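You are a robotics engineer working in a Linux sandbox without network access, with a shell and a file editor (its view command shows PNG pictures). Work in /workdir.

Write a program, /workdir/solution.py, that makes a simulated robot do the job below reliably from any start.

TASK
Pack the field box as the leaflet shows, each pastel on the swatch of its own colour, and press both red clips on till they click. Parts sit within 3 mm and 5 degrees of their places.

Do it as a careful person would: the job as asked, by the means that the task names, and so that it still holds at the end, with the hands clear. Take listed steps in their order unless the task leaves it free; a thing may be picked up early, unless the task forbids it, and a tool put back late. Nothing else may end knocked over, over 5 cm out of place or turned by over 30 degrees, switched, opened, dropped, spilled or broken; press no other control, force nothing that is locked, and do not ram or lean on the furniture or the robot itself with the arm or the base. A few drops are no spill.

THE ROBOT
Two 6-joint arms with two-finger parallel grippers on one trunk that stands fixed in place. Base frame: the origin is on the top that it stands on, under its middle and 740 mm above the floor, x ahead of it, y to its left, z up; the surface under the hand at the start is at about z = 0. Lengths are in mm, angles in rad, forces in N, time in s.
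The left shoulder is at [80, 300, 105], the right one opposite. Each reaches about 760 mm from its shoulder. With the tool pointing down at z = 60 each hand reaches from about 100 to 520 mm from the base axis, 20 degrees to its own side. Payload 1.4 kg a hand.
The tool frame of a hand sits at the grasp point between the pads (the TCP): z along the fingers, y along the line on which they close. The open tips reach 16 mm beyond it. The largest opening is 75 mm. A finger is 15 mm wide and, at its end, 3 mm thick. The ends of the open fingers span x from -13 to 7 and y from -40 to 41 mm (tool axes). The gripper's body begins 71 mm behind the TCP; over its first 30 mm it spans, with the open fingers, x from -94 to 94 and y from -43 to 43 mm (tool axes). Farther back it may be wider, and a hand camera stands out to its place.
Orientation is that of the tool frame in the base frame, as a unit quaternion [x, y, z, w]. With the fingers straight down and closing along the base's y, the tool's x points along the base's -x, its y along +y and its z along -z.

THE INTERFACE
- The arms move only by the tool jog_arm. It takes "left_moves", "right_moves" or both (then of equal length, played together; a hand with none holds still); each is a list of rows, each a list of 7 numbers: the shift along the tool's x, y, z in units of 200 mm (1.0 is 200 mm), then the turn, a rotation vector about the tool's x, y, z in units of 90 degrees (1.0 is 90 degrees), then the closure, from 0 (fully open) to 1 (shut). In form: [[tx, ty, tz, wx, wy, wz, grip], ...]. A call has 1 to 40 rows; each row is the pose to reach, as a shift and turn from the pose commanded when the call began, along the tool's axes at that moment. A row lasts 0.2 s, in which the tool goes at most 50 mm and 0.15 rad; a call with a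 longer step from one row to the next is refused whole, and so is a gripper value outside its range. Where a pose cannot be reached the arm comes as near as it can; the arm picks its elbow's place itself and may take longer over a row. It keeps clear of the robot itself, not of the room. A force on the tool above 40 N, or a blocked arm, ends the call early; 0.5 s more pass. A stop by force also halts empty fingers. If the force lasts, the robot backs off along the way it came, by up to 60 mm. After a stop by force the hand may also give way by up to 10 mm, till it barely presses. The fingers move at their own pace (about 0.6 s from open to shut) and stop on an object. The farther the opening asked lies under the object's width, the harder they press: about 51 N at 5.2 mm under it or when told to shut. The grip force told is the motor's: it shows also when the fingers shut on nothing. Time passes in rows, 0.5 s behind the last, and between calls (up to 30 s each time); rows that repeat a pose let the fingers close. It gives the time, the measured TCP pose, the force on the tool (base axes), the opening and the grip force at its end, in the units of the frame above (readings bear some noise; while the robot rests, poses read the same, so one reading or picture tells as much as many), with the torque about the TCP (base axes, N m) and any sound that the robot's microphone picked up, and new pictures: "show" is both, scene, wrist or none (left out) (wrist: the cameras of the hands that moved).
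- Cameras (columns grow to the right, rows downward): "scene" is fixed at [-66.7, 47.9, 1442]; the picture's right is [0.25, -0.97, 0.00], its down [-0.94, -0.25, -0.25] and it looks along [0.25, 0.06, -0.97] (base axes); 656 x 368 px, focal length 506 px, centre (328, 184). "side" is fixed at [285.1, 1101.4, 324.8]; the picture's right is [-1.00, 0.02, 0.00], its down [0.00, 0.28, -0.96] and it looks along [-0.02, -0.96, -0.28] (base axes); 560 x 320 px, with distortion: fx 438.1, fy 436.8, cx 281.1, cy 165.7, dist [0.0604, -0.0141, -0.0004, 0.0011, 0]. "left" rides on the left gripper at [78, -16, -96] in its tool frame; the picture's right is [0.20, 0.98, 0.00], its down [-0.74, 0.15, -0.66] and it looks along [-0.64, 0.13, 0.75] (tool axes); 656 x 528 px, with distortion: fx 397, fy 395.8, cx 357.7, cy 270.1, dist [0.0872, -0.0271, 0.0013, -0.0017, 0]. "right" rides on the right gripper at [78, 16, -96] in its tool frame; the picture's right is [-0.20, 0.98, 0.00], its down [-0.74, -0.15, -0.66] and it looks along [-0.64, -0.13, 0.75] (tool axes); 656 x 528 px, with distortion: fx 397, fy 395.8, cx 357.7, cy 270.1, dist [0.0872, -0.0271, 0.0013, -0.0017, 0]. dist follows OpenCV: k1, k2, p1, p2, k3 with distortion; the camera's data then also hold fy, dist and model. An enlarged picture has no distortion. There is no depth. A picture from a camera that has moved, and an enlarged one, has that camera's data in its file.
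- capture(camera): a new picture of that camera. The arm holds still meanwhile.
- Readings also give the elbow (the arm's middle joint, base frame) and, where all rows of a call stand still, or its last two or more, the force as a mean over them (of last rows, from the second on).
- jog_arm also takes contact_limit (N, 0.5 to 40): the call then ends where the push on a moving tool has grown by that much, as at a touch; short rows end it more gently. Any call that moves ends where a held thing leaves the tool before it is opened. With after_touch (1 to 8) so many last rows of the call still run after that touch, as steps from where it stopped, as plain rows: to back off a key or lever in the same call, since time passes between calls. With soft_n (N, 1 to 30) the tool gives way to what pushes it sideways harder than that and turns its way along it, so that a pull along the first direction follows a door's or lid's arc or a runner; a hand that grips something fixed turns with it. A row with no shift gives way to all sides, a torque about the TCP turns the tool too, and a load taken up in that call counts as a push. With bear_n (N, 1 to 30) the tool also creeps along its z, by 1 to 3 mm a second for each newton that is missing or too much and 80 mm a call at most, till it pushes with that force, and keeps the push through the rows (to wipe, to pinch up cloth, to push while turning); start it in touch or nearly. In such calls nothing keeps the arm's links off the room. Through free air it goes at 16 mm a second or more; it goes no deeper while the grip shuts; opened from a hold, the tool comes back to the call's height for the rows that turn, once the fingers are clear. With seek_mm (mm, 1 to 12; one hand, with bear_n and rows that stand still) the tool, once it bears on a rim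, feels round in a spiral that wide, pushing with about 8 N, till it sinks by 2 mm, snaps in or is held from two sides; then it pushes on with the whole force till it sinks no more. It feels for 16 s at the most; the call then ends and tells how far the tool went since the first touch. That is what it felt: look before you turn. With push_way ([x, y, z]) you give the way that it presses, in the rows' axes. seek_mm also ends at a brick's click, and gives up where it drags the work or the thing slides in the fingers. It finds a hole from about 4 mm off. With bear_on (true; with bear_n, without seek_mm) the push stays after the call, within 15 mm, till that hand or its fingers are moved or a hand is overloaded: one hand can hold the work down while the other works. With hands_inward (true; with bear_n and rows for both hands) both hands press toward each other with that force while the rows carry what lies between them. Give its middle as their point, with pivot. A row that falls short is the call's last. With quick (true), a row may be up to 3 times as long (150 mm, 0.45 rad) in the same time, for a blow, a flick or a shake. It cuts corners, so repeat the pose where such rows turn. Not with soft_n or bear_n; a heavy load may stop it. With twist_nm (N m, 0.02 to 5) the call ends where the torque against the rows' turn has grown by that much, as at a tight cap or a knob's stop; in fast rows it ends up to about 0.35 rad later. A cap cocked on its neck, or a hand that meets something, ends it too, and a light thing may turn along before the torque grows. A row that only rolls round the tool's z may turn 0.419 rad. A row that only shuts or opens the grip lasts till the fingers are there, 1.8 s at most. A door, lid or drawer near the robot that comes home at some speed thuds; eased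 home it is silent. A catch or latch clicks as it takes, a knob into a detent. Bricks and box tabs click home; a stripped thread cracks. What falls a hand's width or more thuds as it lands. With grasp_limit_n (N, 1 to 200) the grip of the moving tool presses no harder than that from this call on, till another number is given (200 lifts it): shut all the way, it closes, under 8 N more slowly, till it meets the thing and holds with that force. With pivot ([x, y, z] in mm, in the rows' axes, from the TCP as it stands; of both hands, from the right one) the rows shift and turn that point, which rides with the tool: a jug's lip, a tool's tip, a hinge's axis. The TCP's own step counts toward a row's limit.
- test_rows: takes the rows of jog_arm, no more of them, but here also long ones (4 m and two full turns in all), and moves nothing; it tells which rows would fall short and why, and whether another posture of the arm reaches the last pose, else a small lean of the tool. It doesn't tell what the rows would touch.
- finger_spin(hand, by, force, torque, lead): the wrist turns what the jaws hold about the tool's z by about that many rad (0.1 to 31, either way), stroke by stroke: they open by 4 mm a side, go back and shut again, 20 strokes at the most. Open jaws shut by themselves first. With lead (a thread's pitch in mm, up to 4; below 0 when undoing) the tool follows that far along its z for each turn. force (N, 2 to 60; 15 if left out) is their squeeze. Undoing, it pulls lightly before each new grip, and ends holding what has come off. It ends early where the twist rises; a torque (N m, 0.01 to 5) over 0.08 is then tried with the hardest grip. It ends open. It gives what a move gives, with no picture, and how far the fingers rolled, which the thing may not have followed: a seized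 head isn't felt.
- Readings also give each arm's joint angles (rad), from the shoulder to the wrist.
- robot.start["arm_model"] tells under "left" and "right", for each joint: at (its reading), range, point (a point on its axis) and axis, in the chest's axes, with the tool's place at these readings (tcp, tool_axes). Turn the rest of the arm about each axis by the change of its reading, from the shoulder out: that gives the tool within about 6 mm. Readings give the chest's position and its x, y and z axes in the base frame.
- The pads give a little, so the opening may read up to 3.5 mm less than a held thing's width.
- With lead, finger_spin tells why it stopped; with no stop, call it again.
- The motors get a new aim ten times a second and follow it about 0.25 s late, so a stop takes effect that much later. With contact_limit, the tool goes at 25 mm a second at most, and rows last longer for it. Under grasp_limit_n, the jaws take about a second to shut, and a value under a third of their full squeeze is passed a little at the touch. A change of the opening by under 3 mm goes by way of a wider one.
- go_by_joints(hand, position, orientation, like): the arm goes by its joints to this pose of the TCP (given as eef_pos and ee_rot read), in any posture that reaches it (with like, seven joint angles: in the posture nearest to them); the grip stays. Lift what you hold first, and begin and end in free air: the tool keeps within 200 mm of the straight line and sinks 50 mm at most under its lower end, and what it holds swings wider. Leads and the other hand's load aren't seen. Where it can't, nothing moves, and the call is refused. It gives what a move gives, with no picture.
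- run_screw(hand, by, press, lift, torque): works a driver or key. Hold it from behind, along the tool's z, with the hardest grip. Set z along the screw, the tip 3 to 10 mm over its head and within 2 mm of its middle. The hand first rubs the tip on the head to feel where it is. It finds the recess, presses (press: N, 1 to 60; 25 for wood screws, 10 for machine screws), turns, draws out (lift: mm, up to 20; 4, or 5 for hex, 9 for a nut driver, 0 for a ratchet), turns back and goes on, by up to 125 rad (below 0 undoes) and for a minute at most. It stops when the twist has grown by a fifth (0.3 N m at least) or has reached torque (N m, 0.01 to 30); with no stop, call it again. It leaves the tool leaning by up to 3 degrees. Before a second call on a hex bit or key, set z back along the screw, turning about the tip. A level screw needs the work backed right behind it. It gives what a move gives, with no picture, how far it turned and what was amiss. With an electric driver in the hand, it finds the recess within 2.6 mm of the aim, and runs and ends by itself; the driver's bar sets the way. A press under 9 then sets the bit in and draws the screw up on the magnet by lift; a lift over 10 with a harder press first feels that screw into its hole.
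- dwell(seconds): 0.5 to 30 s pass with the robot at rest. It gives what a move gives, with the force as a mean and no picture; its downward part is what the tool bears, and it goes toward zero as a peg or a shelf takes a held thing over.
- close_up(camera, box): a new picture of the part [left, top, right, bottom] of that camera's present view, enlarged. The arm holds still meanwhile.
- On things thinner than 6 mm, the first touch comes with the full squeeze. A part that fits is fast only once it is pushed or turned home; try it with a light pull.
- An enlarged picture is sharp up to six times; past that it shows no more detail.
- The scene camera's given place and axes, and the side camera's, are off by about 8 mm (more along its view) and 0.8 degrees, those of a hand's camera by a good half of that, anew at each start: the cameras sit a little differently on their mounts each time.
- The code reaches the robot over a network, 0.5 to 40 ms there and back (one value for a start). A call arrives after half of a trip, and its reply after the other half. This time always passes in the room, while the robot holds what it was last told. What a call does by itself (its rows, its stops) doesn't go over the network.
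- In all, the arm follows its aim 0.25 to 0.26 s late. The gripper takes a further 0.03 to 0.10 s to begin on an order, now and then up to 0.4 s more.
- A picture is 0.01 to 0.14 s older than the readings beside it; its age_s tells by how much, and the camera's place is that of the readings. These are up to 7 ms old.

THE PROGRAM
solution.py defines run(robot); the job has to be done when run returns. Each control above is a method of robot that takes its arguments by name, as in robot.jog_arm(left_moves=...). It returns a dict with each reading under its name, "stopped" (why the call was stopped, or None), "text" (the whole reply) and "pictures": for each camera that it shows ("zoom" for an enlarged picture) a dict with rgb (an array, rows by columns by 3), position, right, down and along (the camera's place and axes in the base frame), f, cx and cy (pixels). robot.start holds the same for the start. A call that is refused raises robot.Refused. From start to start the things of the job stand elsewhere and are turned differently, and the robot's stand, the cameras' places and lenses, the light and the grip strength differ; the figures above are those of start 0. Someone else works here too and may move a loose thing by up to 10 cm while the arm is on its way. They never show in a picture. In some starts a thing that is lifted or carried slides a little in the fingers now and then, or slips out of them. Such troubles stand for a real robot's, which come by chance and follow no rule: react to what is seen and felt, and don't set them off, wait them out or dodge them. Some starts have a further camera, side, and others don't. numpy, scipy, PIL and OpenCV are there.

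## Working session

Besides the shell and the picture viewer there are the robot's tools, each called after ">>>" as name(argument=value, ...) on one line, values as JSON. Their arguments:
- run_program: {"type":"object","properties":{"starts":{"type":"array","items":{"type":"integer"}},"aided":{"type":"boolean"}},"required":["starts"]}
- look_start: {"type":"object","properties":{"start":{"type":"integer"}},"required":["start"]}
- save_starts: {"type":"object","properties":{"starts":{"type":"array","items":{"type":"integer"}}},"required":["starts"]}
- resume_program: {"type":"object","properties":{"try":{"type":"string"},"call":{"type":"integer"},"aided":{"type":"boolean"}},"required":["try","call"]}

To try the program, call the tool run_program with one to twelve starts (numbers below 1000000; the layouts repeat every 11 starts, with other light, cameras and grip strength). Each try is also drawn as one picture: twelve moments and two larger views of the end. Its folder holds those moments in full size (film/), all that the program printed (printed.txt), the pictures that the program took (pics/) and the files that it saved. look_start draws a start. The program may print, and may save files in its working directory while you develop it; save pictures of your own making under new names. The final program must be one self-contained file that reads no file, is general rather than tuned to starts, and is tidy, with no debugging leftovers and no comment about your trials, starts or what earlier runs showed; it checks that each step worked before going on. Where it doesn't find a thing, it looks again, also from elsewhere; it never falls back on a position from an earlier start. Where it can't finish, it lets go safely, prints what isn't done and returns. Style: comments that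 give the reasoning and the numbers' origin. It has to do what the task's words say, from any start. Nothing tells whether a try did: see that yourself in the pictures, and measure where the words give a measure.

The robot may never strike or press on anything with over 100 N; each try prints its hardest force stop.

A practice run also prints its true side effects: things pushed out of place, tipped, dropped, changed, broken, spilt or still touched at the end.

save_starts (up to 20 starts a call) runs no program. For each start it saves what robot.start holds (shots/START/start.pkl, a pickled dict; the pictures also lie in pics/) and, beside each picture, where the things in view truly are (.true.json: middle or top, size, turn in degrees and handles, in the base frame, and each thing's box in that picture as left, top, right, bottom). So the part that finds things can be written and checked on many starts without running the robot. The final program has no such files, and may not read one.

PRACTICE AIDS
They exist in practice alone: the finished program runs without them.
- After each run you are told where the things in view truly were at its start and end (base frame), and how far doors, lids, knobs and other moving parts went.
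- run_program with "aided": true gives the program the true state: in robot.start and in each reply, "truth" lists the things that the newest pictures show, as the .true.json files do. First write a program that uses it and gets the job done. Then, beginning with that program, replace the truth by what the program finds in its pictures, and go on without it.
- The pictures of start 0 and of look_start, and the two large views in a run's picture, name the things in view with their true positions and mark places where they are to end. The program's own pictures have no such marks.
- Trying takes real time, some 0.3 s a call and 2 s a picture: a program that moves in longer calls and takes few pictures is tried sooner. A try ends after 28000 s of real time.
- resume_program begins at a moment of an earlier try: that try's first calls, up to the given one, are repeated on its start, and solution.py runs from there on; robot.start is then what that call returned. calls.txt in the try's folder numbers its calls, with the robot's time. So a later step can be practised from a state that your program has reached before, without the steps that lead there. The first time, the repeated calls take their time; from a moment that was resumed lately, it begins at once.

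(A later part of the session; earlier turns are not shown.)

```bash
cd /workdir; cat src/e_* src/f_*
```

```text
# ---------------------------------------------------------------- the arms
# Joints are counted alike for both arms: swing about the base's z, three pitch joints, the
# wrist's sideways tilt and its roll. The lengths and ranges are those of the robot's arm_model.

UPPER, FORE, WRIST, HAND = 264, (245, 0, 60), 74, (-44, 0, -166.3)
LOWEST = np.array([-2.55, -1.5, 0.07, -1.5, -1.5, -2.03])
HIGHEST = np.array([2.55, 2.02, 3.02, 1.515, 1.5, 2.03])


def forward(base, q):
    """The tool's pose at these joint angles."""
    T = pose(base, rot([0, 0, q[0]])) @ pose((20, 0, 0), rot([0, q[1], 0]))
    T = T @ pose((0, 0, UPPER), rot([0, q[2] - np.pi / 2, 0])) @ pose(FORE, rot([0, q[3] - np.pi / 2, 0]))
    return T @ pose((0, 0, -WRIST), rot([q[4], 0, 0]) @ rot([0, 0, q[5]])) @ pose(HAND) @ DOWN


def inverse(base, T):
    """The joint angles for a tool pose, elbow up and whatever their ranges; None if too far."""
    wrist = T @ DOWN @ pose(-np.array(HAND))
    x, y, z = wrist[:3, 3] - base
    swing = np.arctan2(y, x)
    M = rot([0, 0, -swing]) @ wrist[:3, :3]
    pitch = np.arctan2(M[0, 2], M[2, 2])
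    out, up = np.hypot(x, y) - 20 + WRIST * np.sin(pitch), z + WRIST * np.cos(pitch)
    fore, span = np.linalg.norm(FORE), np.hypot(out, up)
    bend = (UPPER ** 2 + fore ** 2 - span ** 2) / (2 * UPPER * fore)
    if abs(bend) > 0.92:        # a straighter elbow gains 10 mm of reach and loses the aim
        return None
    shoulder = np.arctan2(out, up) - np.arccos((UPPER ** 2 + span ** 2 - fore ** 2) / (2 * UPPER * span))
    elbow = np.pi - np.arccos(bend) + np.arctan2(FORE[2], FORE[0])
    return np.array([swing, shoulder, elbow, pitch - shoulder - elbow + np.pi,
                     np.arcsin(np.clip(-M[1, 2], -1, 1)), np.arctan2(M[1, 0], M[1, 1])])


def between(A, B, step):
    """Poses on the straight way from A to B, B included, at most `step` mm or 0.1 rad apart."""
    d = gap(A, B)
    count = int(max(np.linalg.norm(d[:3]) / step, np.linalg.norm(d[3:]) / 0.1)) + 1
    return [A @ nudge(d * k / count) for k in range(1, count + 1)]


def finger_edges(view, T, opening):
    """The outline of both fingers, for the tool at T."""
    eye = apply(inv(T), view.T[:3, 3])
    points, along, outward = [], [], []
    for side in (-1, 1):
        outline, middle = finger(FINGER, side, opening), finger((-3, 3, -8), side, opening)
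        for a, b in [*zip(outline[:2], outline[1:3]), *zip(outline[4:], outline[5:])]:
            count = int(np.linalg.norm(b - a) / 1.5)
            for p in np.linspace(a, b, count + 2)[1:-1]:
                normal = unit(np.cross(b - a, eye - p))
                points.append(p)
                along.append(unit(b - a))
                outward.append(normal * np.sign(normal @ (p - middle)))
    inner = np.tile(np.array(FINGER_GREY, float), (len(points), 1))
    return Edges(view, T, np.array(points), np.array(along), np.array(outward), inner, inner * np.nan)


class Arm:
    """One arm with its hand and camera. Poses given and returned are true ones, as far as the
    calibration knows: the true joint angles are the readings plus `offsets`."""

    # Friction stops each joint about this much short of its aim. Aims that swing to both sides
    # by a little more leave it on the mark instead. The signs keep the swing mostly level.
    FRICTION = np.array([0.004, 0.008, -0.008, 0.005, 0.004, 0.005])

    def __init__(self, robot, name):
        self.robot, self.name = robot, name
        self.side = 1 if name == 'left' else -1
        self.base = np.array([60, 300 * self.side, 105.0])
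        self.offsets, self.gain = np.zeros(6), np.ones(3)
        self.clicked = False            # whether a click was heard since it last took a part
        self.take(robot.start)
        self.aim = self.read.copy()     # the readings last asked for
        self.sag = np.zeros(6)          # what has to be added to an aim for the arm to get there
        self.sent = None                # the angles last commanded, while they are known
        self.closure = 0.0
        self.cruise = 100               # how high the hand and its load keep while getting about
        self.part, self.held, self.width = None, None, 0    # what it holds, its pose in the tool
        self.box = None                 # where the box is by this arm's own measure
        self.mount = inv(forward(self.base, self.read)) @ camera_pose(robot.start['pictures'][name])

    def take(self, reply):
        q = reply[self.name + '_joint angles']
        self.read = np.array([-self.side * q[0], q[1], q[3], q[4],
                              self.side * (q[5] - np.pi / 2), self.side * q[6]])
        self.opening = reply[self.name + '_grip_width']
        self.reply = reply
        self.clicked |= any(sound in str(reply.get('heard')) for sound in ('snap', 'click'))

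    def tool(self, read=None):
        return forward(self.base, (self.read if read is None else read) + self.offsets)

    def view(self):
        """The picture that came with the last reply."""
        view = View.of(self.reply['pictures'][self.name], self.tool() @ self.mount, self.gain)
        view.hide(self.tool(), hand_solids(self.opening))
        return view

    def joints(self, T, slack=0.0):
        """The readings that put the tool at T, or None where it cannot go."""
        q = inverse(self.base, T)
        if q is None:
            return None
        q -= self.offsets
        slack = slack * np.array([1, 1, 1, 0.3, 1, 1])
        return q if (q > LOWEST + slack).all() and (q < HIGHEST - slack).all() else None

    def near(self, T):
        """The readings for T, with the fingers leaning outward as far as need be: the last pitch
        joint ends its range when a hand that points down is high or far out."""
        axis = unit(np.cross(T[:3, 3] - self.base, [0, 0, 1]))
        for angle in np.radians(np.arange(0, 60, 0.5)):
            q = inverse(self.base, pose(T[:3, 3], rot(axis * angle) @ T[:3, :3]))
            if q is not None and q[3] - self.offsets[3] < HIGHEST[3]:
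                return (q - self.offsets).clip(LOWEST, HIGHEST)
        raise Setback(f'the {self.name} arm does not reach that far')

    def lifted(self, q):
        """These readings, raised till the hand and its load are at cruising height."""
        points = hand_points(40)
        if self.part:
            points = np.vstack([points, *apply(self.held, corners(self.part.blocks))])
        T = self.tool(q)
        for _ in range(4):
            low = self.cruise - apply(self.tool(q), points)[:, 2].min()
            if low > 2:
                T = pose((0, 0, low)) @ T
                q = self.near(T)
        return q

    def short_steps(self, a, b):
        step = gap(forward(self.base, a), forward(self.base, b))
        if np.linalg.norm(step[:3]) < 47 and np.linalg.norm(step[3:]) < 0.14:
            return [b]
        return self.short_steps(a, (a + b) / 2) + self.short_steps((a + b) / 2, b)

    def rows(self, aims):
        start = forward(self.base, self.sent)
        steps = [gap(start, forward(self.base, q)) / ([200] * 3 + [np.pi / 2] * 3) for q in aims]
        return {self.name + '_moves': [[*map(float, step), float(self.closure)] for step in steps]}

    def sync(self):
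        """Rows count from the pose last commanded, which is not told at the start or after a
        stop. So command one outright: the present one."""
        self.aim, self.sent = self.read.copy(), (self.read + self.sag).clip(LOWEST, HIGHEST)
        T = forward(self.base, self.sent)
        try:
            self.take(self.robot.go_by_joints(hand=self.name, position=T[:3, 3].tolist(),
                                              orientation=Rotation.from_matrix(T[:3, :3]).as_quat().tolist()))
        except self.robot.Refused:
            pass        # the command then lies within some mm of it, which settling takes up

    def drive(self, path, look=False, **options):
        """Go through these readings."""
        aims = [self.sent]
        for q in path:
            aims += self.short_steps(aims[-1], (q + self.sag).clip(LOWEST - 0.01, HIGHEST + 0.01))
        for k in range(1, len(aims), 26):       # a call's turn stays under half a turn
            last = k + 26 >= len(aims)
            self.take(self.robot.jog_arm(**self.rows(aims[k:k + 26]), **options,
                                         show='wrist' if look and last else 'none'))
            stopped = self.reply['stopped']
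            if stopped:
                self.sync()
                raise Setback(f'the {self.name} arm was stopped: {stopped}')
            self.sent = aims[k:k + 26][-1]
        self.aim = path[-1]

    def go(self, path, settle=False, look=False):
        """Drive through free air. To settle, as for a picture, is to end in the middle of the
        joints' play; what is then missing from the aim is sag."""
        goal, settle = path[-1], settle or look
        if settle:
            path = path + [goal + self.FRICTION * k for k in (1.5, -1.4, 1.2, -1, 0.7, -0.4, 0)]
        self.drive(path + [goal], look)
        if np.linalg.norm(gap(self.tool(), self.tool(goal))[:3]) > 25:
            self.sync()
            raise Setback(f'the {self.name} arm fell short of its aim')
        if settle:
            self.sag = (self.sag + 0.8 * (goal - self.read)).clip(-0.03, 0.03)

    def line(self, T, step=25, start=None):
        return [self.near(P) for P in between(self.tool(self.aim if start is None else start), T, step)]

    def way_out(self, q):
        """From these readings up to cruising height, then back to where a swing meets neither
        the leaflets (beyond 400 mm) nor the trunk (more than 50 degrees inward)."""
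        T, top = self.tool(q), self.tool(self.lifted(q))
        path = [q] + self.line(pose(top[:3, 3], T[:3, :3]), start=q)
        back = (self.base - T[:3, 3]) * [1, 1, 0]
        back *= max(1 - 400 / np.linalg.norm(back), 0)
        path += self.line(pose(back) @ top, 40, start=path[-1]) if back.any() else []
        if path[-1][0] * self.side < -0.87:
            path.append(np.r_[-0.87 * self.side, path[-1][1:]])
        return path

    def way_to(self, goal):
        """A path of readings that stays at cruising height between its ends."""
        shift = self.tool(goal)[:3, 3] - self.tool(self.aim)[:3, 3]
        if np.linalg.norm(shift[:2]) < 25 and abs(goal - self.aim)[[0, 4, 5]].max() < 0.3:
            return self.line(self.tool(goal))
        out, down = self.way_out(self.aim), self.way_out(goal)[::-1]
        count = int((abs(down[0] - out[-1]) / [0.09, 0.09, 0.09, 0.09, 0.12, 0.12]).max()) + 1
        return out[1:] + [self.lifted(q) for q in np.linspace(out[-1], down[0], count + 1)[1:-1]] + down

    def travel(self, goal, **options):
        self.go(self.way_to(goal), **options)

    def rest(self, swing=0.95):
        """Swing outward by this angle, clear of the other arm and of the scene camera's view."""
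        goal = self.lifted(np.array([swing * self.side, 0.25, 1.35, 1.45, 0, 0]))
        if abs(goal - self.aim)[:3].max() > 0.2:
            self.travel(goal)

    def rise(self):
        """Go straight up to cruising height."""
        self.go(self.line(pose(self.tool(self.lifted(self.aim))[:3, 3], self.tool(self.aim)[:3, :3])))

    def open_to(self, width):
        self.closure = max(1 - width / 75, 0)

    def grip(self, force=None):
        """Work the fingers alone: shut them with this force, or else bring them to `closure`."""
        options = {}
        if force:
            self.closure, options = 1.0, {'grasp_limit_n': force}
        self.drive([self.aim] * 2, **options)

    def fit_mount(self, pictures):
        """Find where the camera sits on the hand, from the fingers' outline in pictures taken
        with the hand open. The mount is off mostly along the view, so start at three depths."""
        views = [View.of(p, np.eye(4)) for p in pictures]
        guess, doubt = inv(self.mount), spread(5, 4, 5, 0.5, 0.5, 0.5)

        def edges(view, T):
            return finger_edges(view, T, 75)
        fits = [Fit([v], edges, pose((0, 0, depth)) @ guess, doubt, reach=6)
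                for v in views[:2] for depth in (-10, 0, 10)]
        fit = Fit(views, edges, guess, doubt, start=max(fits, key=lambda f: f.support).T, reach=1.5)
        if fit.support > 0.5:
            self.mount = inv(fit.T)
        return fit.support > 0.5


# ---------------------------------------------------------------- choosing grasps

TIP = np.array([-1, 0, 8])      # the middle of the fingertips' rounding, whose radius is 8
ROBOT = np.array([block(48, 48, (0, 45), FOAM), block(28, 28, (0, 700), FOAM),       # trunk
                  block((10, 112), (255, 345), (0, 150), FOAM), block((10, 112), (-345, -255), (0, 150), FOAM)])


class Grasp:
    """A way to take a part. `held` is the part's pose in the tool frame once the pads have
    squared it up; `reach` is the tool's pose in the part's frame just before they close."""

    def __init__(self, part, side, along, pitch, lean, twist, play):
        self.side, self.pitch, self.play = side, pitch, play
        self.width = 2 * part.hold[3 if side % 180 else 4]
        middle = pose((0, 0, part.tip + 8)) @ turn(z=side) @ DOWN @ pose((along, 0, 0))
        hand = turn(y=pitch) @ pose(-TIP)
        self.held, self.reach = inv(middle @ hand), middle @ turn(x=lean, z=twist) @ hand
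        self.opening = min(self.width + 2 * play + 0.3 * (abs(lean) + abs(twist)), 75)
        self.cost = ((pitch / 12) ** 2 + (abs(lean) + abs(twist)) / 3 + 5 * (side % 180 != part.side)
                     + abs(along - part.along[0]) / 5 + 1.5 * (play < 7))


def grasps(part):
    """All ways to take a part, the plainest first. Only a pastel is light and short enough to
    be taken at a slant or askew."""
    if part.kind != 'pastel':
        options = grid(range(0, 360, 180 - part.side), part.along, [0, -10, 10, -20], [0], [0], [7, 4])
    else:
        pitches = [0, -10, 10, -20, 20, -30, 30, -38]
        options = np.vstack([grid([0, 180], part.along, pitches, [0], [0], [7, 4]),
                             grid([90, 270], [0], pitches, [0], [0], [7, 4]),
                             grid([0, 180], [0, 12], pitches, [-18, -9, 0, 9, 18], [-20, -10, 0, 10, 20], [7])])
    return sorted((Grasp(part, *o) for o in np.unique(options, axis=0)), key=lambda g: g.cost)


def block_gap(points, T, blocks):
    """Distance from the points to the nearest of these blocks; negative inside."""
    p = apply(inv(T), points)[:, None]
    d = np.maximum(blocks[:, :3] - p, p - blocks[:, 3:6])
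    return (np.linalg.norm(d.clip(0), axis=2) + d.max(2).clip(max=0)).min()


def crowding(room):
    """The cost of having only so many mm of room; the map is good to about 2."""
    return 0.1 * max(8 - room, 0) ** 2 + 4 * max(2 - room, 0)


class Scene:
    """What is known of where things are, and what follows for the arms."""

    def __init__(self):
        self.parts = kit()
        self.grasps = {kind: grasps(p) for kind, p in {p.kind: p for p in self.parts}.items()}
        self.box, self.plan, self.racks = None, None, []
        self.shunned = {}       # extra cost for kinds of grasp that did not work

    def contents(self, kinds=KINDS):
        """The packed parts' blocks, in the box's frame."""
        return np.vstack([np.empty((0, 10))]
                         + [moved(p.blocks, p.seat) for p in self.parts if p.packed and p.kind in kinds])

    def box_in_colour(self):
        return np.vstack([BOX, self.contents()] + [moved(np.array([block(17, 6, (0, 0.1), swatch_colour(p))]), p.seat)
                                                   for p in self.parts if p.kind == 'pastel'])

    def things(self, but=None, box=BOX_HULL):
        """Pose and blocks of all that stands about, but for one part."""
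        return [(self.box, np.vstack([box, self.contents()]))] + [(T, RACK) for T in self.racks] + [
            (p.T, p.blocks) for p in self.parts if p.T is not None and p is not but]

    def over_box(self, part):
        """The corners of a loose part that lie within the box's outline, in the box's frame."""
        points = apply(inv(self.box) @ part.T, corners(part.blocks)[0])
        return points[(abs(points[:, :2]) < (144, 84)).all(1)]

    def in_box(self, part):
        return part.T is not None and (self.over_box(part)[:, 2] > FOAM_TOP).any()

    def pinned(self, part):
        """Whether the box rests on this part."""
        return part.T is not None and len(self.over_box(part)) > 0 and not self.in_box(part)

    def room(self, points, but=None):
        """How far these points keep from everything except the ground and one part."""
        middle = points.mean(0)
        span = np.linalg.norm(points - middle, axis=1).max()
        near = [(T, blocks) for T, blocks in self.things(but)
                if np.linalg.norm(T[:3, 3] - middle) < span + abs(blocks[:, :6]).max() * 1.3 + 40]
        return min([self.plan.clutter_gap(points).min(), block_gap(points, np.eye(4), ROBOT) - 10]
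                   + [block_gap(points, T, blocks) for T, blocks in near])

    def hand_cost(self, arm, T, opening, part, rise=12):
        """The cost of bringing the hand to T from above; infinite where the arm cannot."""
        above = arm.joints(pose((0, 0, rise)) @ T, 0.03)
        if above is None or arm.joints(T, 0.06) is None:
            return np.inf
        strain = max(3 - 25 * np.minimum(above - LOWEST, HIGHEST - above).min(), 0)
        points = apply(T, hand_points(opening))
        sunk = max(min(part.T[2, 3] if part.T is not None else 9, BOARD_TOP) + 2 - points[:, 2].min(), 0)
        links = np.linspace(arm.base, T[:3, 3] + [0, 0, 200], 20)       # up to 45 mm to each side
        room = min(self.room(points, part), block_gap(links, np.eye(4), ROBOT[:2]) - 45)
        return crowding(room) + 3 * sunk + strain if room > -4 else np.inf

    def seating(self, arm, part, held, width):
        """The cost of packing a part that is held so, and which way round to do it."""
        slant = np.degrees(np.arccos(-held[2, 2]))
        if slant > (24 if part.kind == 'pastel' else 14) or (part.side and abs(held[0, 0]) > 0.5):
            return np.inf, None
        seats = part.seat, part.seat @ turn(z=180)
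        costs = [self.hand_cost(arm, self.box @ s @ inv(held), width + 6, part, part.entry + 8) for s in seats]
        return min(costs), seats[np.argmin(costs)]

    def best_grasp(self, part, arms, T, direct, limit):
        """The cheapest (cost, arm, grasp) for a part lying at T. Direct: it must also serve
        to pack the part; else it only has to lift it."""
        best = limit, None, None
        for grasp in self.grasps[part.kind]:
            for arm in arms:
                cost = grasp.cost + self.shunned.get((part, arm, grasp.side), 0)
                if cost < best[0]:
                    cost += self.hand_cost(arm, T @ grasp.reach, grasp.opening, part)
                if cost < best[0] and direct:
                    cost += self.seating(arm, part, grasp.held, grasp.width)[0] / 3
                if cost < best[0]:
                    best = cost, arm, grasp
        return best

    def choose(self, part, arms):
        """Pack in one go where that is not much more awkward than setting down in between."""
        lifting = self.best_grasp(part, arms, part.T, False, 80)
        direct = self.best_grasp(part, arms, part.T, True, lifting[0] + 7)
        _, arm, grasp = direct if direct[1] else lifting
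        if arm is None:
            raise Setback(f'no arm gets at the {part.name}')
        return arm, grasp

    def lookout(self, arm, T, angles):
        """Readings at cruising height over T, with the hand turned by the handiest of these angles."""
        options = [arm.lifted(arm.near(T @ turn(z=angle) @ DOWN)) for angle in angles]
        return min(options, key=lambda q: crowding(self.room(apply(arm.tool(q), hand_points(75))))
                   + 5 * (abs(q[5]) > 2) + abs(q[5] - arm.aim[5]))

    def free_spot(self, arm, part, held, width, arms):
        """A pose on bare, even ground where this arm can set the part down and either arm can
        take it up for packing."""
        area = footprint(part.blocks, 12)
        here = arm.tool()[:2, 3]
        spots = grid(np.arange(140, 461, 20), np.arange(-160, 561, 20))
        spots = spots[np.argsort(np.linalg.norm(spots - self.box[:2, 3], axis=1) + 0.3 * np.linalg.norm(spots - here, axis=1))]
        best = np.inf, None
        for rank, (x, y, yaw) in enumerate((*spot, yaw) for spot in spots for yaw in range(0, 180, 30)):
            if rank / 150 > best[0]:
                break
            T = pose((x, y, 0)) @ turn(z=yaw)
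            table, board = self.plan.ground_shares(apply(T, area))
            if max(table, board) < 0.97 or not self.plan.even(apply(T, area)):
                continue
            T[2, 3] = BOARD_TOP * (board > table)
            cost = rank / 150 + crowding(self.room(apply(T, area) + [0, 0, 15], part))
            if cost < best[0]:
                ways = T, T @ turn(z=180)
                costs = [self.hand_cost(arm, W @ inv(held), width + 12, part) for W in ways]
                cost, T = cost + min(costs), ways[np.argmin(costs)]
            if cost < best[0]:
                more, taker, _ = self.best_grasp(part, arms, T, True, min(best[0] - cost, 8))
                if taker:
                    best = cost + more, T
        if best[1] is None:
            raise Setback(f'no free spot for the {part.name}')
        return best[1]
```

```bash
cd /workdir; cat src/g_*
```

```text
# ---------------------------------------------------------------- taking stock

class Survey(Scene):
    """Keeps the scene up to date with the scene camera, and the arms true to it."""

    def __init__(self, robot):
        super().__init__()
        self.robot, self.arms = robot, [Arm(robot, 'left'), Arm(robot, 'right')]
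        self.fix = np.eye(4)        # corrects the scene camera's given pose
        self.level_known = False    # whether a hand has measured the box's height and tilt

    def photograph(self, low, high, enlarged=True):
        """A plan of a region, from close-ups that have about the plan's own resolution."""
        picture = self.robot.capture(camera='scene')['pictures']['scene']
        whole = View.of(picture, self.fix @ camera_pose(picture))
        points = grid(*np.linspace(low, high, 30).T, [Plan.LEVEL])
        reach = np.min([np.linalg.norm(points - arm.base, axis=1) for arm in self.arms], 0)
        pixels = whole.project(points[whole.sees(points) & (reach < 620)])
        full = np.array(whole.valid.shape[::-1])
        size = full * min(Plan.PIXEL * whole.focal[0] / whole.T[2, 3], 1)
        first, span = pixels.min(0), np.ptp(pixels, axis=0)
        count, views = np.ceil(span / (size - 6)), [whole]
        for index in grid(*map(np.arange, count)) if enlarged else []:
            corner = (first + span * (index + 0.5) / count - size / 2).clip(0, full - size)
            if ((pixels > corner) & (pixels < corner + size)).all(1).sum() > 3:
                reply = self.robot.close_up(camera='scene', box=[int(v) for v in (*corner, *(corner + size))])
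                views.append(View.of(reply['pictures']['zoom'], whole.T))
        return Plan(views, low, high)

    def find_box(self, plan):
        """From straight above the box's height and tilt hardly show, so where it has not been
        moved they stay as a hand has measured them."""
        blocks = np.vstack([BOX, self.contents()])
        guesses = [T for _, T in plan.rectangles(np.array(block(144, 84, (0, RIM), WALNUT)), 5)]
        if self.box is not None:    # its ends look alike, and nobody turns it by a quarter turn
            guesses = [T @ turn(z=180 * (T[:3, 0] @ self.box[:3, 0] < 0)) for T in guesses]
        fit = max((fit_blocks([plan], blocks, T, spread(3, 3, 4, 2, 2, 1), reach=5) for T in guesses),
                  key=lambda f: f.support)
        same = self.box is not None and fit_blocks([plan], blocks, self.box, spread(3, 3, 0.2, 0.1, 0.1, 1))
        if same and same.support > max(fit.support - 0.1, 0.5):
            self.box = same.T
        elif fit.support > 0.5:
            self.box, self.level_known = fit.T, False
        else:
            raise Setback('the box is not in sight')

    def read_swatches(self):
        """Turn the box's frame the leaflet's way round, and seat each pastel on its swatch.
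        Where the colours leave a doubt of under two deviations, the leaflet decides."""
        pastels = [p for p in self.parts if p.kind == 'pastel']
        seen = np.array(swatch_colours(self.plan, self.box))
        costs = colour_distance(seen[:, None], np.array([swatch_colour(p) for p in pastels]))
        if np.trace(costs[::-1]) < np.trace(costs):
            self.box, costs = self.box @ turn(z=180), costs[::-1]
        order = linear_sum_assignment(costs - 2 * np.eye(len(pastels)))[1]
        first = self.parts.index(pastels[0])
        for k, (x, y) in enumerate(POCKETS):
            self.parts[first + k] = pastels[order[k]]
            pastels[order[k]].seat = pose((x, y, SWATCH))

    def follow_box(self, plan):
        """Find the box anew, and with it whatever lies loose in it."""
        riders, before = [p for p in self.parts if self.in_box(p)], self.box
        self.find_box(plan)
        for part in riders:
            part.T = self.box @ inv(before) @ part.T
        for arm in self.arms:
            arm.box = self.box

    def survey(self, kinds=('cover', 'clip', 'divider', 'pastel'), wide=False):
        """Swing the arms out of view and find the box and the loose parts, big ones first so
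        that their handles are not taken for pastels. The kit lies mostly to the left."""
        self.arms[0].rest(2.3)
        self.arms[1].rest()
        if self.box is None or wide:
            self.find_box(self.photograph((-20, -800), (740, 800), enlarged=False))
        middle, half = (0, 920) if wide else (self.box[1, 3] * 0.5 + 100, 640)
        self.plan = self.photograph((-160 if wide else -20, middle - half), (740, middle + half))
        self.follow_box(self.plan)
        if kinds:
            self.plan.rule_out(self.box, BOX_HULL)
        for kind in kinds:
            parts = [p for p in self.parts if p.kind == kind and not p.packed and not self.in_box(p)]
            for part, T in zip(parts, sightings(self.plan, parts) if parts else []):
                if T is not None:       # else a hand will look where it was last seen
                    part.T = T
                    self.plan.rule_out(T, part.blocks)
        self.racks = self.racks or [p.T for p in self.parts if p.kind == 'divider' and p.T is not None]
        self.plan.map_clutter()

    def viewpoints(self, arm, count):
        """Readings from which this hand sees much of the box, as unlike each other as can be.
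        The arm is not calibrated yet and may be 30 mm off, so they keep 45 mm clear."""
        points = apply(self.box, grid(np.linspace(-140, 140, 9), np.linspace(-80, 80, 5), [FOAM_TOP]))
        options = []
        for x, y, z, yaw, lean, tilt in grid(np.arange(-160, 161, 80), np.arange(-240, 241, 80), [115, 150],
                                             [-60, -30, 0, 30, 60], [0, -20], [-12, 0, 12]):
            place = np.r_[self.box[:2, 3] + [x, y], z]
            out = place - arm.base
            T = pose(place) @ turn(z=np.degrees(np.arctan2(out[1], out[0]))) @ turn(x=tilt, y=lean) @ turn(z=yaw) @ DOWN
            q = arm.joints(T, 0.1)
            if q is not None and np.hypot(*out[:2]) > 150:
                p = apply(inv(T @ arm.mount), points)       # the fingers fill the picture's lower half
                seen = (abs(p[:, 0]) < 0.7 * p[:, 2]) & (abs(p[:, 1] / p[:, 2] + 0.3) < 0.35) & (p[:, 2] > 0)
                options.append((seen.mean(), q))
        most = max((share for share, _ in options), default=0)
        options = [q for share, q in sorted(options, key=lambda o: -o[0]) if share > 0.6 * most
                   and self.room(apply(arm.tool(q), hand_points(75))[::5]) > 45]
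        chosen = options[:1]
        while len(chosen) < min(count, len(options)):
            chosen.append(max(options, key=lambda q: np.linalg.norm((q - chosen) * [2, 3, 3, 2, 2, 0.7], axis=1).min()))
        return chosen[:1] + sorted(chosen[1:], key=lambda q: q[5])

    def solve_offsets(self, sights, guess, doubt):
        """The joints' offsets and the box's pose that explain all (arm, readings, box in the
        camera's frame). Play and sag leave some 2 mm and 0.4 degrees unexplained."""
        def misfit(x):
            box = guess @ nudge(x[12:])
            for arm, offsets in zip(self.arms, x[:12].reshape(2, 6)):
                arm.offsets = offsets
            return np.concatenate([x[:12] / 0.04, x[12:] / doubt] + [
                gap(box, arm.tool(q) @ arm.mount @ seen) / spread(2, 2, 2, 0.4, 0.4, 0.4) for arm, q, seen in sights])
        x = least_squares(misfit, np.zeros(18), x_scale=np.r_[[0.01] * 12, 3, 3, 3, [0.01] * 3], loss='soft_l1', f_scale=2).x
        misfit(x)
        self.box = guess @ nudge(x[12:])

    def calibrate(self):
        """Let both hands look at the box from several postures. That gives each joint's offset,
        each camera's mount and exposure, and the error in the scene camera's pose."""
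        self.survey(kinds=())
        self.read_swatches()
        before, sights, doubt = self.box, [], spread(20, 20, 8, 2, 2, 1.5)
        for arm, count in zip(self.arms, (5, 4)):
            pictures, gains = [self.robot.start['pictures'][arm.name]], []
            arm.open_to(75)
            for q in self.viewpoints(arm, count):
                arm.travel(q, look=True)
                pictures.append(arm.reply['pictures'][arm.name])
                view = arm.view()
                T = match_box(view, self.box, self.box_in_colour(), spread(25, 25, 15, 3, 3, 3) / (2 if gains else 1))
                view = View.of(pictures[-1], view.T, camera_gain(view, T))
                view.hide(arm.tool(), hand_solids(75))
                fit = fit_blocks([view], BOX, T, spread(2, 2, 5, 2, 2, 1), reach=5)
                if fit.support > 0.6:
                    gains.append(camera_gain(view, fit.T))
                    sights.append((arm, arm.read, inv(view.T) @ fit.T))
                    self.solve_offsets(sights, before, doubt)
            if len(gains) < 2 or not arm.fit_mount(pictures):
                raise Setback(f'the {arm.name} hand does not see the box or its own fingers')
            arm.gain = np.median(gains, 0)
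            arm.rest()
        self.solve_offsets(sights, before, doubt)
        if self.box[2, 2] > np.cos(np.radians(2.5)):    # so nothing is under it: it lies on the board
            self.solve_offsets(sights, levelled(before, pose((0, 0, BOARD_TOP))), spread(20, 20, 0.7, 0.1, 0.1, 1.5))
        true, self.box = self.box, before
        self.find_box(self.photograph(before[:2, 3] - 280, before[:2, 3] + 280))
        if np.linalg.norm(self.box[:2, 3] - before[:2, 3]) > 5:
            raise Setback('the box was moved meanwhile')
        middle = (0, 0, FOAM_TOP)
        change = pose(apply(true, middle)) @ turn(z=heading(true) - heading(before)) @ pose(-apply(before, middle))
        self.fix, self.box, self.level_known = change @ self.fix, true, True
```

```bash
cd /workdir; cat src/h_*; cat dev/hook.py
```

```text
# ---------------------------------------------------------------- handling the parts

def stray(part, T, seat):
    """How far a part at T is from a seat: its corners' greatest sideways and upward miss."""
    points = corners(part.blocks)[0, ::2]
    miss = apply(inv(seat) @ T, points) - points
    return np.linalg.norm(miss[:, :2], axis=1).max(), miss[:, 2].max()


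def apparent(view, part, T, seat):
    """The same miss for its top corners, across the line of sight, which a picture tells best."""
    top = corners(part.blocks)[0, 1::2]
    sight, miss = unit(apply(seat, top) - view.T[:3, 3]), apply(T, top) - apply(seat, top)
    return np.linalg.norm(np.cross(miss, sight), axis=1).max()


class Job(Survey):
    """The map stays as the scene camera gives it, since that keeps neighbours true to each
    other. What a hand sees differs from it by that arm's errors and steers only that hand."""

    def make_way(self, arm):
        """Park the other arm, and cruise 20 mm over the highest thing; cloths reach 50 mm."""
        top = max([apply(T, corners(blocks))[..., 2].max() for T, blocks in self.things()] + [50])
        for other in self.arms:
            other.cruise = top + 20
            if other is not arm and other.aim[0] * other.side < 0.8:
                other.rest()

    def spot(self, view, part):
        """Search a hand's whole picture for a part, on the ground and at three levels in the box."""
        middle = view.on_level(view.centre * [1, 0.7], 0)[:2]
        plan = Overhead([view], middle - 240, middle + 240)
        taken = [p.T if p.T is not None else self.box @ p.seat for p in self.parts if p.T is not None or p.packed]
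        rivals = [p.mark[6:9] for p in self.parts if p.kind == part.kind and p.T is None and not p.packed]
        best = 0.7, None
        for ground in (BOARD_TOP / 2, *(self.box[2, 3] + np.array([SWATCH + 4, SWATCH + 17, RIM]))):
            for _, T in plan.rectangles(part.mark, 25, ground):
                colour, mottle = paint(view, apply(T, top_points(part)))
                inside = (abs(apply(inv(self.box), T[:3, 3])[:2]) < (150, 90)).all()
                if (mottle > 2 or inside != (ground > BOARD_TOP) or likeness(colour, part.mark[6:9]) < 0.5
                        or colour_distance(colour, part.mark[6:9]) > colour_distance(colour, np.array(rivals)).min()):
                    continue
                fit = fit_blocks([view], part.blocks, T, spread(2, 2, 5, 6, 6, 3))
                if (fit.support > best[0] and fit.count > 30 and fit.T[2, 3] > ground - 10
                        and all(np.linalg.norm(gap(other, fit.T)[:3]) > 12 for other in taken)):
                    best = fit.support, fit.T
        return best[1]

    def hunt(self, part):
        """Look for a part that the scene camera does not show with the hands' cameras, first
        where it was lost. Each look takes in some 300 by 200 mm."""
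        start = self.box[:2, 3] if part.last is None else part.last
        places = [start, *sorted(grid([110, 290, 470], np.arange(-340, 641, 196)), key=lambda p: np.linalg.norm(p - start))]
        for place in places:
            arm = min(self.arms, key=lambda a: abs(np.linalg.norm(place - a.base[:2]) - 350) - 40 * a.side)
            self.make_way(arm)
            arm.open_to(75)
            out = place - arm.base[:2]
            T = pose((*(arm.base[:2] + unit(out) * np.linalg.norm(out).clip(200, 450)), 130))
            arm.travel(self.lookout(arm, T, np.degrees(np.arctan2(out[1], out[0])) + np.array([0, 45, -45])), look=True)
            view = arm.view()
            for T, blocks in self.things(box=BOX):
                view.hide(T @ pose((0, 0, -3)), corners(blocks))
            part.T = self.spot(view, part)
            if part.T is not None:
                return
        raise Setback(f'the {part.name} is nowhere to be seen')

    def sight(self, arm, part, guess, doubt):
        """A loose part's pose by the hand's picture; None where other things hide it."""
        view = arm.view()
        for T, blocks in self.things(part, BOX):
            if np.linalg.norm(T[:3, 3] - part.T[:3, 3]) < 250:
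                view.hide(guess @ inv(part.T) @ T, corners(blocks))
        if view.sees(apply(guess, top_points(part))).mean() < 0.35:
            return None
        for wider in (1, 2.5):
            fit = fit_blocks([view], part.blocks, guess, spread(doubt * wider, doubt * wider, *np.array([2, 1.5, 1.5, 1.5]) * wider))
            if fit.support > 0.6:
                break
        if fit.support < 0.45:
            part.T, part.last = None, part.T[:2, 3]
            raise Setback(f'the {part.name} is not where it was')
        return fit.T

    def pick(self, part):
        """Look from high up, look again from just above the part, and take it."""
        arm, grasp = self.choose(part, self.arms)
        self.make_way(arm)
        arm.open_to(grasp.opening)
        arm.travel(arm.lifted(arm.near(part.T @ grasp.reach)), look=True)
        T = self.sight(arm, part, part.T, 5)
        if T is None:       # it lies behind a wall, so look along that
            arm.travel(self.lookout(arm, part.T, [grasp.side + 90, grasp.side - 90]), look=True)
            T = self.sight(arm, part, part.T, 5)
            T = part.T if T is None else T
        if stray(part, T, part.T)[0] > 15:      # more than the arm's error: it has been moved
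            part.T = T
            grasp = self.choose(part, [arm])[1]
            arm.open_to(grasp.opening)
        rise = pose((0, 0, part.hold[5] - part.tip + 7))
        for _ in range(3):
            arm.travel(arm.near(rise @ T @ grasp.reach), look=True)
            before, T = T, self.sight(arm, part, T, 2.5)
            T = before if T is None else T
            if np.linalg.norm(gap(before, T)[:3]) < 5:
                break
        above = arm.near(rise @ T @ grasp.reach)
        arm.go([above] + arm.line(T @ grasp.reach, 10, above), settle=True)
        arm.grip(part.force)
        arm.clicked = False
        if not -3 < arm.opening - grasp.width < 2:
            self.shunned[part, arm, grasp.side] = self.shunned.get((part, arm, grasp.side), 0) + 4
            raise Setback(f'the fingers missed the {part.name}')
        pull = 0
        if self.pinned(part):       # lifting would overturn the box, so draw it out lengthwise
            pull = 35 * np.sign(part.T[:3, 0] @ (part.T[:3, 3] - apply(self.box, self.over_box(part)).mean(0)))
        arm.part, arm.held, arm.width, part.T = part, grasp.held, grasp.width, None
        if pull:
            arm.go(arm.line(pose(pull * T[:3, 0]) @ T @ grasp.reach, 2.5))
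        return arm

    def see_load(self, arm, view):
        """Find how the part sits in the fingers. The pads fix it in three ways; along them it
        is off by a few mm and degrees, and by more if it has slid."""
        blocks, tool, fits = arm.part.blocks, arm.tool(), []
        across = abs(arm.held[1, :2]) > 0.7
        for slack in (2, 5):
            doubt = spread(*np.where(across, 0.5, slack), slack, *np.where(across, slack, 1), 1)
            fits.append(fit_blocks([view], blocks, tool @ arm.held, doubt, normal=across.argmax()))
            if fits[0].support > 0.75:
                break
        fit = fits[-1] if fits[-1].support > fits[0].support + 0.1 else fits[0]
        if fit.support < 0.4:
            raise Setback(f'the {arm.part.name} is not in the fingers as it should be')
        arm.held = inv(tool) @ fit.T
        view.hide(fit.T, corners(blocks))

    def see_box(self, arm, view, doubt):
        """Packed dividers have little play, so they serve as marks too. A cover in the hand
        leaves too little in view to tell the box's tilt, which is why that is kept."""
        marks, others = np.vstack([BOX, self.contents(['divider'])]), self.contents(KINDS[1:])
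        level = (2, 0.2, 0.2) if self.level_known else (5, 2.5, 2.5)
        fit = fit_blocks([view], marks, levelled(arm.box, self.box), spread(doubt, doubt, *level, doubt / 3), others)
        if fit.support < 0.5 or pocket_off(view, fit.T, self.box_in_colour()):
            raise Setback('the box is not where it was')
        arm.box = fit.T
        if not self.level_known and fit.count > 300 and fit.support > 0.7:
            self.box, self.level_known = levelled(self.box, fit.T), True

    def see_both(self, arm, doubt=2):
        view = arm.view()
        self.see_load(arm, view)
        self.see_box(arm, view, doubt)

    def let_go(self, arm):
        arm.open_to(arm.width + 8)
        arm.grip()
        arm.part = None
        arm.rise()

    def set_down(self, arm):
        part = arm.part
        T = self.free_spot(arm, part, arm.held, arm.width, self.arms)
        arm.travel(arm.lifted(arm.near(T @ inv(arm.held))), look=True)
        try:
            self.see_load(arm, arm.view())
        except Setback:
            pass        # the arm is soft enough to set it down however it hangs
        path = arm.line(pose((0, 0, -4)) @ T @ inv(arm.held), 12)
        arm.drive(path + path[-1:] * 2)
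        part.T = T
        self.let_go(arm)

    def lower(self, arm, seat):
        """Line the part up just over its opening, lower it, and tell whether it went in.

        The aims swing by a little more than the joints' friction meanwhile, so that the chamfers
        can guide it. A part that has missed before also circles, mostly along its length, which
        the camera judges worst."""
        part = arm.part

        def tool_at(height, sway=(0, 0)):
            return arm.box @ seat @ pose((*sway, height)) @ inv(arm.held)
        for _ in range(4):
            goal = tool_at(part.entry + 4)
            arm.go(arm.line(goal, 15), look=True)
            self.see_both(arm)
            if stray(part, goal @ arm.held, arm.box @ seat)[0] < 1:
                break
        radius = min(2 * part.misses, 5)
        poses = [tool_at(part.entry + height, radius * np.array([np.cos(k), np.sin(k) / 2]))
                 for k, height in enumerate(np.linspace(3, -5, 19 if radius else 7))]
        poses += [tool_at(height) for height in np.r_[np.arange(part.entry - 5, 0, -4), -1]]
        path = [arm.near(T) + 1.2 * arm.FRICTION * (-1) ** k for k, T in enumerate(poses)]
        arm.drive(path + [arm.near(tool_at(-1.5))] * 2, look=True)
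        if arm.clicked:
            return True
        self.see_both(arm)
        aside, above = stray(part, arm.tool() @ arm.held, arm.box @ seat)
        return aside < 2.5 and above < part.entry - 2.5

    def press(self, arm):
        """The arm gives 0.75 N for each mm that its aim lies too deep: 9, 15 and 22 N here."""
        rest = arm.tool(arm.aim)
        for depth in (12, 20, 30):
            path = arm.line(pose(-depth * arm.box[:3, 2]) @ rest, 3)
            arm.drive(path + path[-1:] * 2)
            if arm.clicked:
                break
        arm.go(arm.line(rest, 8))

    def inspect(self, arm, part, seat):
        """Look at a part in the box from its side, where a raised end shows best."""
        arm.open_to(75)
        arm.travel(self.lookout(arm, arm.box @ seat, [90, -90]), look=True)
        view, others = arm.view(), moved(np.vstack([BOX, self.contents()]), inv(seat))
        bare = arm.view()
        bare.hide(arm.box @ seat, corners(part.blocks))
        self.see_box(arm, bare, 3)
        seat = arm.box @ seat
        snug = fit_blocks([view], part.blocks, seat, spread(0.7, 0.5, 1, 1, 0.5, 0.5), others, start=seat, reach=2)
        loose = fit_blocks([view], part.blocks, seat, spread(2, 1.5, 4, 3, 3.5, 1.5), others, normal=1)
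        fit = loose if loose.support > snug.support + 0.1 else snug
        if fit.support < 0.45 or apparent(view, part, fit.T, seat) > 2.4:
            part.T = self.box @ inv(arm.box) @ (fit.T if fit.support > 0.45 else seat)
            part.misses += 1
            raise Setback(f'the {part.name} does not sit right')

    def insert(self, arm, seat):
        """Bring the held part to its seat, let go and look whether it sits there."""
        part = arm.part
        arm.travel(arm.lifted(arm.near(arm.box @ seat @ pose((0, 0, part.entry + 4)) @ inv(arm.held))), look=True)
        self.see_both(arm, 5)
        for _ in range(3):
            if self.seating(arm, part, arm.held, arm.width)[0] > 25:
                return      # it has turned in the fingers
            if self.lower(arm, seat):
                break
            part.misses += 1
        else:
            return
        if part.kind == 'clip':
            self.press(arm)
        part.T = self.box @ seat
        self.let_go(arm)
        if not arm.clicked:
            self.inspect(arm, part, seat)
        part.T, part.packed = None, True

    def holder(self, part):
        return next((arm for arm in self.arms if arm.part is part), None)

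    def pack(self, part):
        """Pack a part, by way of a free spot where it must change hands or grips."""
        for _ in range(4):
            if part.T is None and not self.holder(part):
                self.hunt(part)
            arm = self.holder(part) or self.pick(part)
            self.make_way(arm)
            cost, seat = self.seating(arm, part, arm.held, arm.width)
            if cost < 25:
                self.insert(arm, seat)
            if part.packed:
                return
            self.set_down(arm)
        raise Setback(f'no grip on the {part.name} serves to pack it')

    def secure(self, part):
        """Make sure that a part is found and that the box does not rest on it."""
        if part.T is None and not self.holder(part):
            self.hunt(part)
        if self.pinned(part):
            arm = self.pick(part)
            self.box, self.level_known = levelled(self.box, pose((0, 0, BOARD_TOP))), False
            self.set_down(arm)
            self.survey()

    def recover(self, thorough):
        """Get the hands clear, then look at everything anew. A part that is still held stays so
        at first, as the box may have been moved onto a spot that was free."""
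        for arm in self.arms:
            if arm.closure == 1:
                part = arm.part
                arm.grip()
                if part and arm.clicked and part.kind == 'clip':    # lifting it would lift the box
                    part.packed = True
                elif part and arm.opening < arm.width - 4.5:
                    part.last = arm.tool()[:2, 3]
                elif part:
                    continue
                arm.width = max(arm.opening, arm.width if part else 0)
                self.let_go(arm)
        for arm in self.arms:
            if arm.part:
                arm.rest()
                self.follow_box(self.photograph(self.box[:2, 3] - 320, self.box[:2, 3] + 320))
                if not thorough:
                    return
                self.set_down(arm)
        if self.plan is not None:
            self.survey(wide=thorough)

    def insist(self, tries, step, *arguments):
        """Try a step so many times; tell whether it worked."""
        for count in range(tries):
            try:
                step(*arguments)
                return True
            except (Setback, self.robot.Refused) as trouble:
                print('trying anew:', trouble)
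            try:
                self.recover(thorough=count > 0)
            except (Setback, self.robot.Refused) as trouble:
                print('while recovering:', trouble)
        return False

    def prepare(self):
        for arm in self.arms:
            arm.sync()
        self.calibrate()
        self.survey()

    def work(self):
        if self.insist(3, self.prepare):
            for part in self.parts:
                self.insist(2, self.secure, part)
            for kind in KINDS:
                parts = [p for p in self.parts if p.kind == kind]
                for part in parts * 2:
                    self.insist(4, lambda: part.packed or self.pack(part))
                if not all(p.packed for p in parts):
                    break
        for arm in self.arms:
            self.insist(2, arm.rest)
        print('not done:', [p.name for p in self.parts if not p.packed])


def run(robot):
    Job(robot).work()


# ================= DEV HOOK
import pickle as _pk, time as _tm, traceback as _tb, sys as _sys
np.set_printoptions(precision=2,suppress=True,linewidth=200)
_LOG=[]; _N=[0]; _T0=_tm.time(); _TXT=open('trace.txt','w')
def _p(*a): print(f'[{_N[0]}]',*a,file=_TXT,flush=True)
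def _who(n=2):
    f=_sys._getframe(n); o=[]
    while f and len(o)<3:
        if f.f_code.co_name[0] not in '_<' and f.f_code.co_name not in('go','drive','travel','fit_blocks'): o.append(f.f_code.co_name)
        f=f.f_back
    return '<'.join(o[:2])
def _six(d): return '(%.1f %.1f %.1f | %.1f %.1f %.1f)'%(*d[:3],*np.degrees(d[3:]))
class _Rec:
    def __init__(s,robot):
        s._r=robot; s.start=robot.start; s.Refused=robot.Refused; s._note('start',{},robot.start)
    def _note(s,name,kw,r):
        for k,p in r.get('pictures',{}).items(): p['_file']=f'{_N[0]:03d}_{k}'
        _LOG.append(('call',_N[0],name,kw,{k:({c:{a:b for a,b in p.items() if a!='rgb'} for c,p in v.items()} if k=='pictures' else v) for k,v in r.items()}))
    def __getattr__(s,name):
        f=getattr(s._r,name)
        def call(**kw):
            _N[0]+=1; r=f(**kw); s._note(name,kw,r); ('heard' in r and r['heard']!='snap') and _p('SOUND',r['heard']); return r
        return call
_of=View.of.__func__
def _vof(cls,picture,T=None,gain=1.0):
    v=_of(cls,picture,T,gain); v._meta={a:b for a,b in picture.items() if a!='rgb'}; return v
View.of=classmethod(_vof)
_fb=fit_blocks
def fit_blocks(views,blocks,guess,doubt,others=None,**o):
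    t=_tm.process_time(); f=_fb(views,blocks,guess,doubt,others,**o); v=views[0]
    if hasattr(v,'_meta'):
        _LOG.append(('fit',_N[0],_who(),dict(meta=v._meta,T=v.T,gain=v.gain,solids=list(v.solids),blocks=blocks,guess=guess,doubt=doubt,others=others,o=o,out=f.T,support=f.support)))
        sd=np.sqrt(np.diag(np.linalg.inv(f.sure+np.diag(doubt**-2.)))) 
        _p('  fit',_who(),'sup %.2f n%d'%(f.support,f.count),'d',_six(gap(guess,f.T)),'sd',_six(sd),'t%.1f'%(_tm.process_time()-t))
    return f
_dr=Arm.drive
def _drive(s,path,look=False,**o):
    try: _dr(s,path,look,**o)
    finally:
        T=s.tool(); G=s.tool(path[-1]); R=s.reply
        snd=['HEARD '+str(R['heard'])] if 'heard' in R else []
        _p(s.name[0],_who(),'n%d'%len(path),'at',T[:3,3].round(),'err',_six(np.r_[T[:3,3]-G[:3,3],rotvec(T[:3,:3]@G[:3,:3].T)]),'F',np.round(R[s.name+'_contact_force']),'w%.1f'%s.opening,'t%.0f'%R['time_s'],*snd)
Arm.drive=_drive
_ap=apparent
def apparent(view,part,T,seat):
    a=_ap(view,part,T,seat); _p('SEATED',part.name,round(a,1)); return a
_lo=Job.lower
def _lower(s,arm,seat):
    r=_lo(s,arm,seat); _p('LOWER' if r else 'MISSED',arm.part.name,'%.1f %.1f'%stray(arm.part,arm.tool()@arm.held,arm.box@seat)); return r
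Job.lower=_lower
_hu=Job.hunt
def _hunt(s,part):
    _p('HUNT',part.name); _hu(s,part); _p('HUNT found',part.T[:3,3].round(),np.degrees(rotvec(part.T[:3,:3])).round())
Job.hunt=_hunt
_si=Setback.__init__
def _sinit(s,*a): _si(s,*a); _p('SETBACK',*a)
Setback.__init__=_sinit
_so=Survey.solve_offsets
def _solve(s,sights,guess,doubt):
    _so(s,sights,guess,doubt); _p('offsets',*[np.degrees(a.offsets).round(1) for a in s.arms],'box',s.box[:3,3].round(1),np.degrees(rotvec(s.box[:3,:3])).round(1))
    if len(sights)>=8 and doubt[2]<1:
        for arm,q,seen in sights: _p('    res',arm.name[0],q.round(2),_six(gap(s.box,arm.tool(q)@arm.mount@seen)))
Survey.solve_offsets=_solve
_sv=Survey.survey
def _survey(s,*a,**k):
    _sv(s,*a,**k); _LOG.append(('survey',_N[0],dict(fix=s.fix,box=s.box,parts=[(p.name,p.T,p.packed) for p in s.parts]))); P=s.plan; img=P.raw[...,::-1].copy(); img[P.distances[1]==0]//=2; img[P.distances[0]==0]//=np.array([1,2,2],np.uint8)
    for T,b in s.things():
        cv2.polylines(img,[cv2.convexHull(P.project(apply(T,corners(b))).reshape(-1,2).astype(np.int32))],True,(0,255,255),1)
    cv2.imwrite('plan_%03d.jpg'%_N[0],np.rot90(img).copy())
    _p('survey box',s.box[:3,3].round(1),round(heading(s.box),1),'missing',[p.name for p in s.parts if p.T is None and not p.packed])
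Survey.survey=_survey
_ch=Scene.choose
def _choose(s,part,arms):
    a,g=_ch(s,part,arms); _p('CHOOSE',part.name,a.name,'at',part.T[:3,3].round(),'side',g.side,'pitch',g.pitch,'cost %.1f'%g.cost,'open %.0f'%g.opening,'room %.1f'%s.room(apply(part.T@g.reach,hand_points(g.opening)),part)); return a,g
Scene.choose=_choose
def _state(j):
    r=lambda a:np.round(a,6).tolist()
    return dict(fix=r(j.fix),box=r(j.box),racks=[r(T) for T in j.racks],parts=[(p.name,r(p.seat),p.packed) for p in j.parts],arms=[(r(a.offsets),r(a.mount),r(a.gain),r(a.aim),a.closure) for a in j.arms])
_pack=Job.pack
def _pk2(s,part):
    _LOG.append(('state',_N[0],_state(s))); _p('PACK',part.name); return _pack(s,part)
Job.pack=_pk2
def _resume(S):
    ai=Arm.__init__
    def init(s,robot,name):
        class R: start=dict(robot.start,pictures={name:dict(position=[0,0,0],right=[1,0,0],down=[0,1,0],along=[0,0,1])})
        ai(s,R,name); s.robot=robot
    Arm.__init__=init
    def prepare(j):
        j.fix,j.box,j.racks=np.array(S['fix']),np.array(S['box']),[np.array(T) for T in S.get('racks',[])]
        by={p.name:p for p in j.parts}; j.parts=[by[n] for n,_,_ in S['parts']]
        for p,(n,seat,packed) in zip(j.parts,S['parts']):
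            p.packed=packed
            if p.kind=='pastel': p.seat=np.array(seat)
        for a,(o,m,g,aim,c) in zip(j.arms,S['arms']):
            a.offsets,a.mount,a.gain,a.closure=np.array(o),np.array(m),np.array(g),min(c,.9); a.sync()
        j.level_known=True; j.survey()
    Job.prepare=prepare
_run=run
def run(robot):
    try: _run(_Rec(robot))
    except BaseException: _p(_tb.format_exc()); print(_tb.format_exc()[-600:])
    finally:
        _pk.dump(_LOG,open('log.pkl','wb')); print('calls',_N[0],'real %.0f cpu %.0f'%(_tm.time()-_T0,_tm.process_time()))
```

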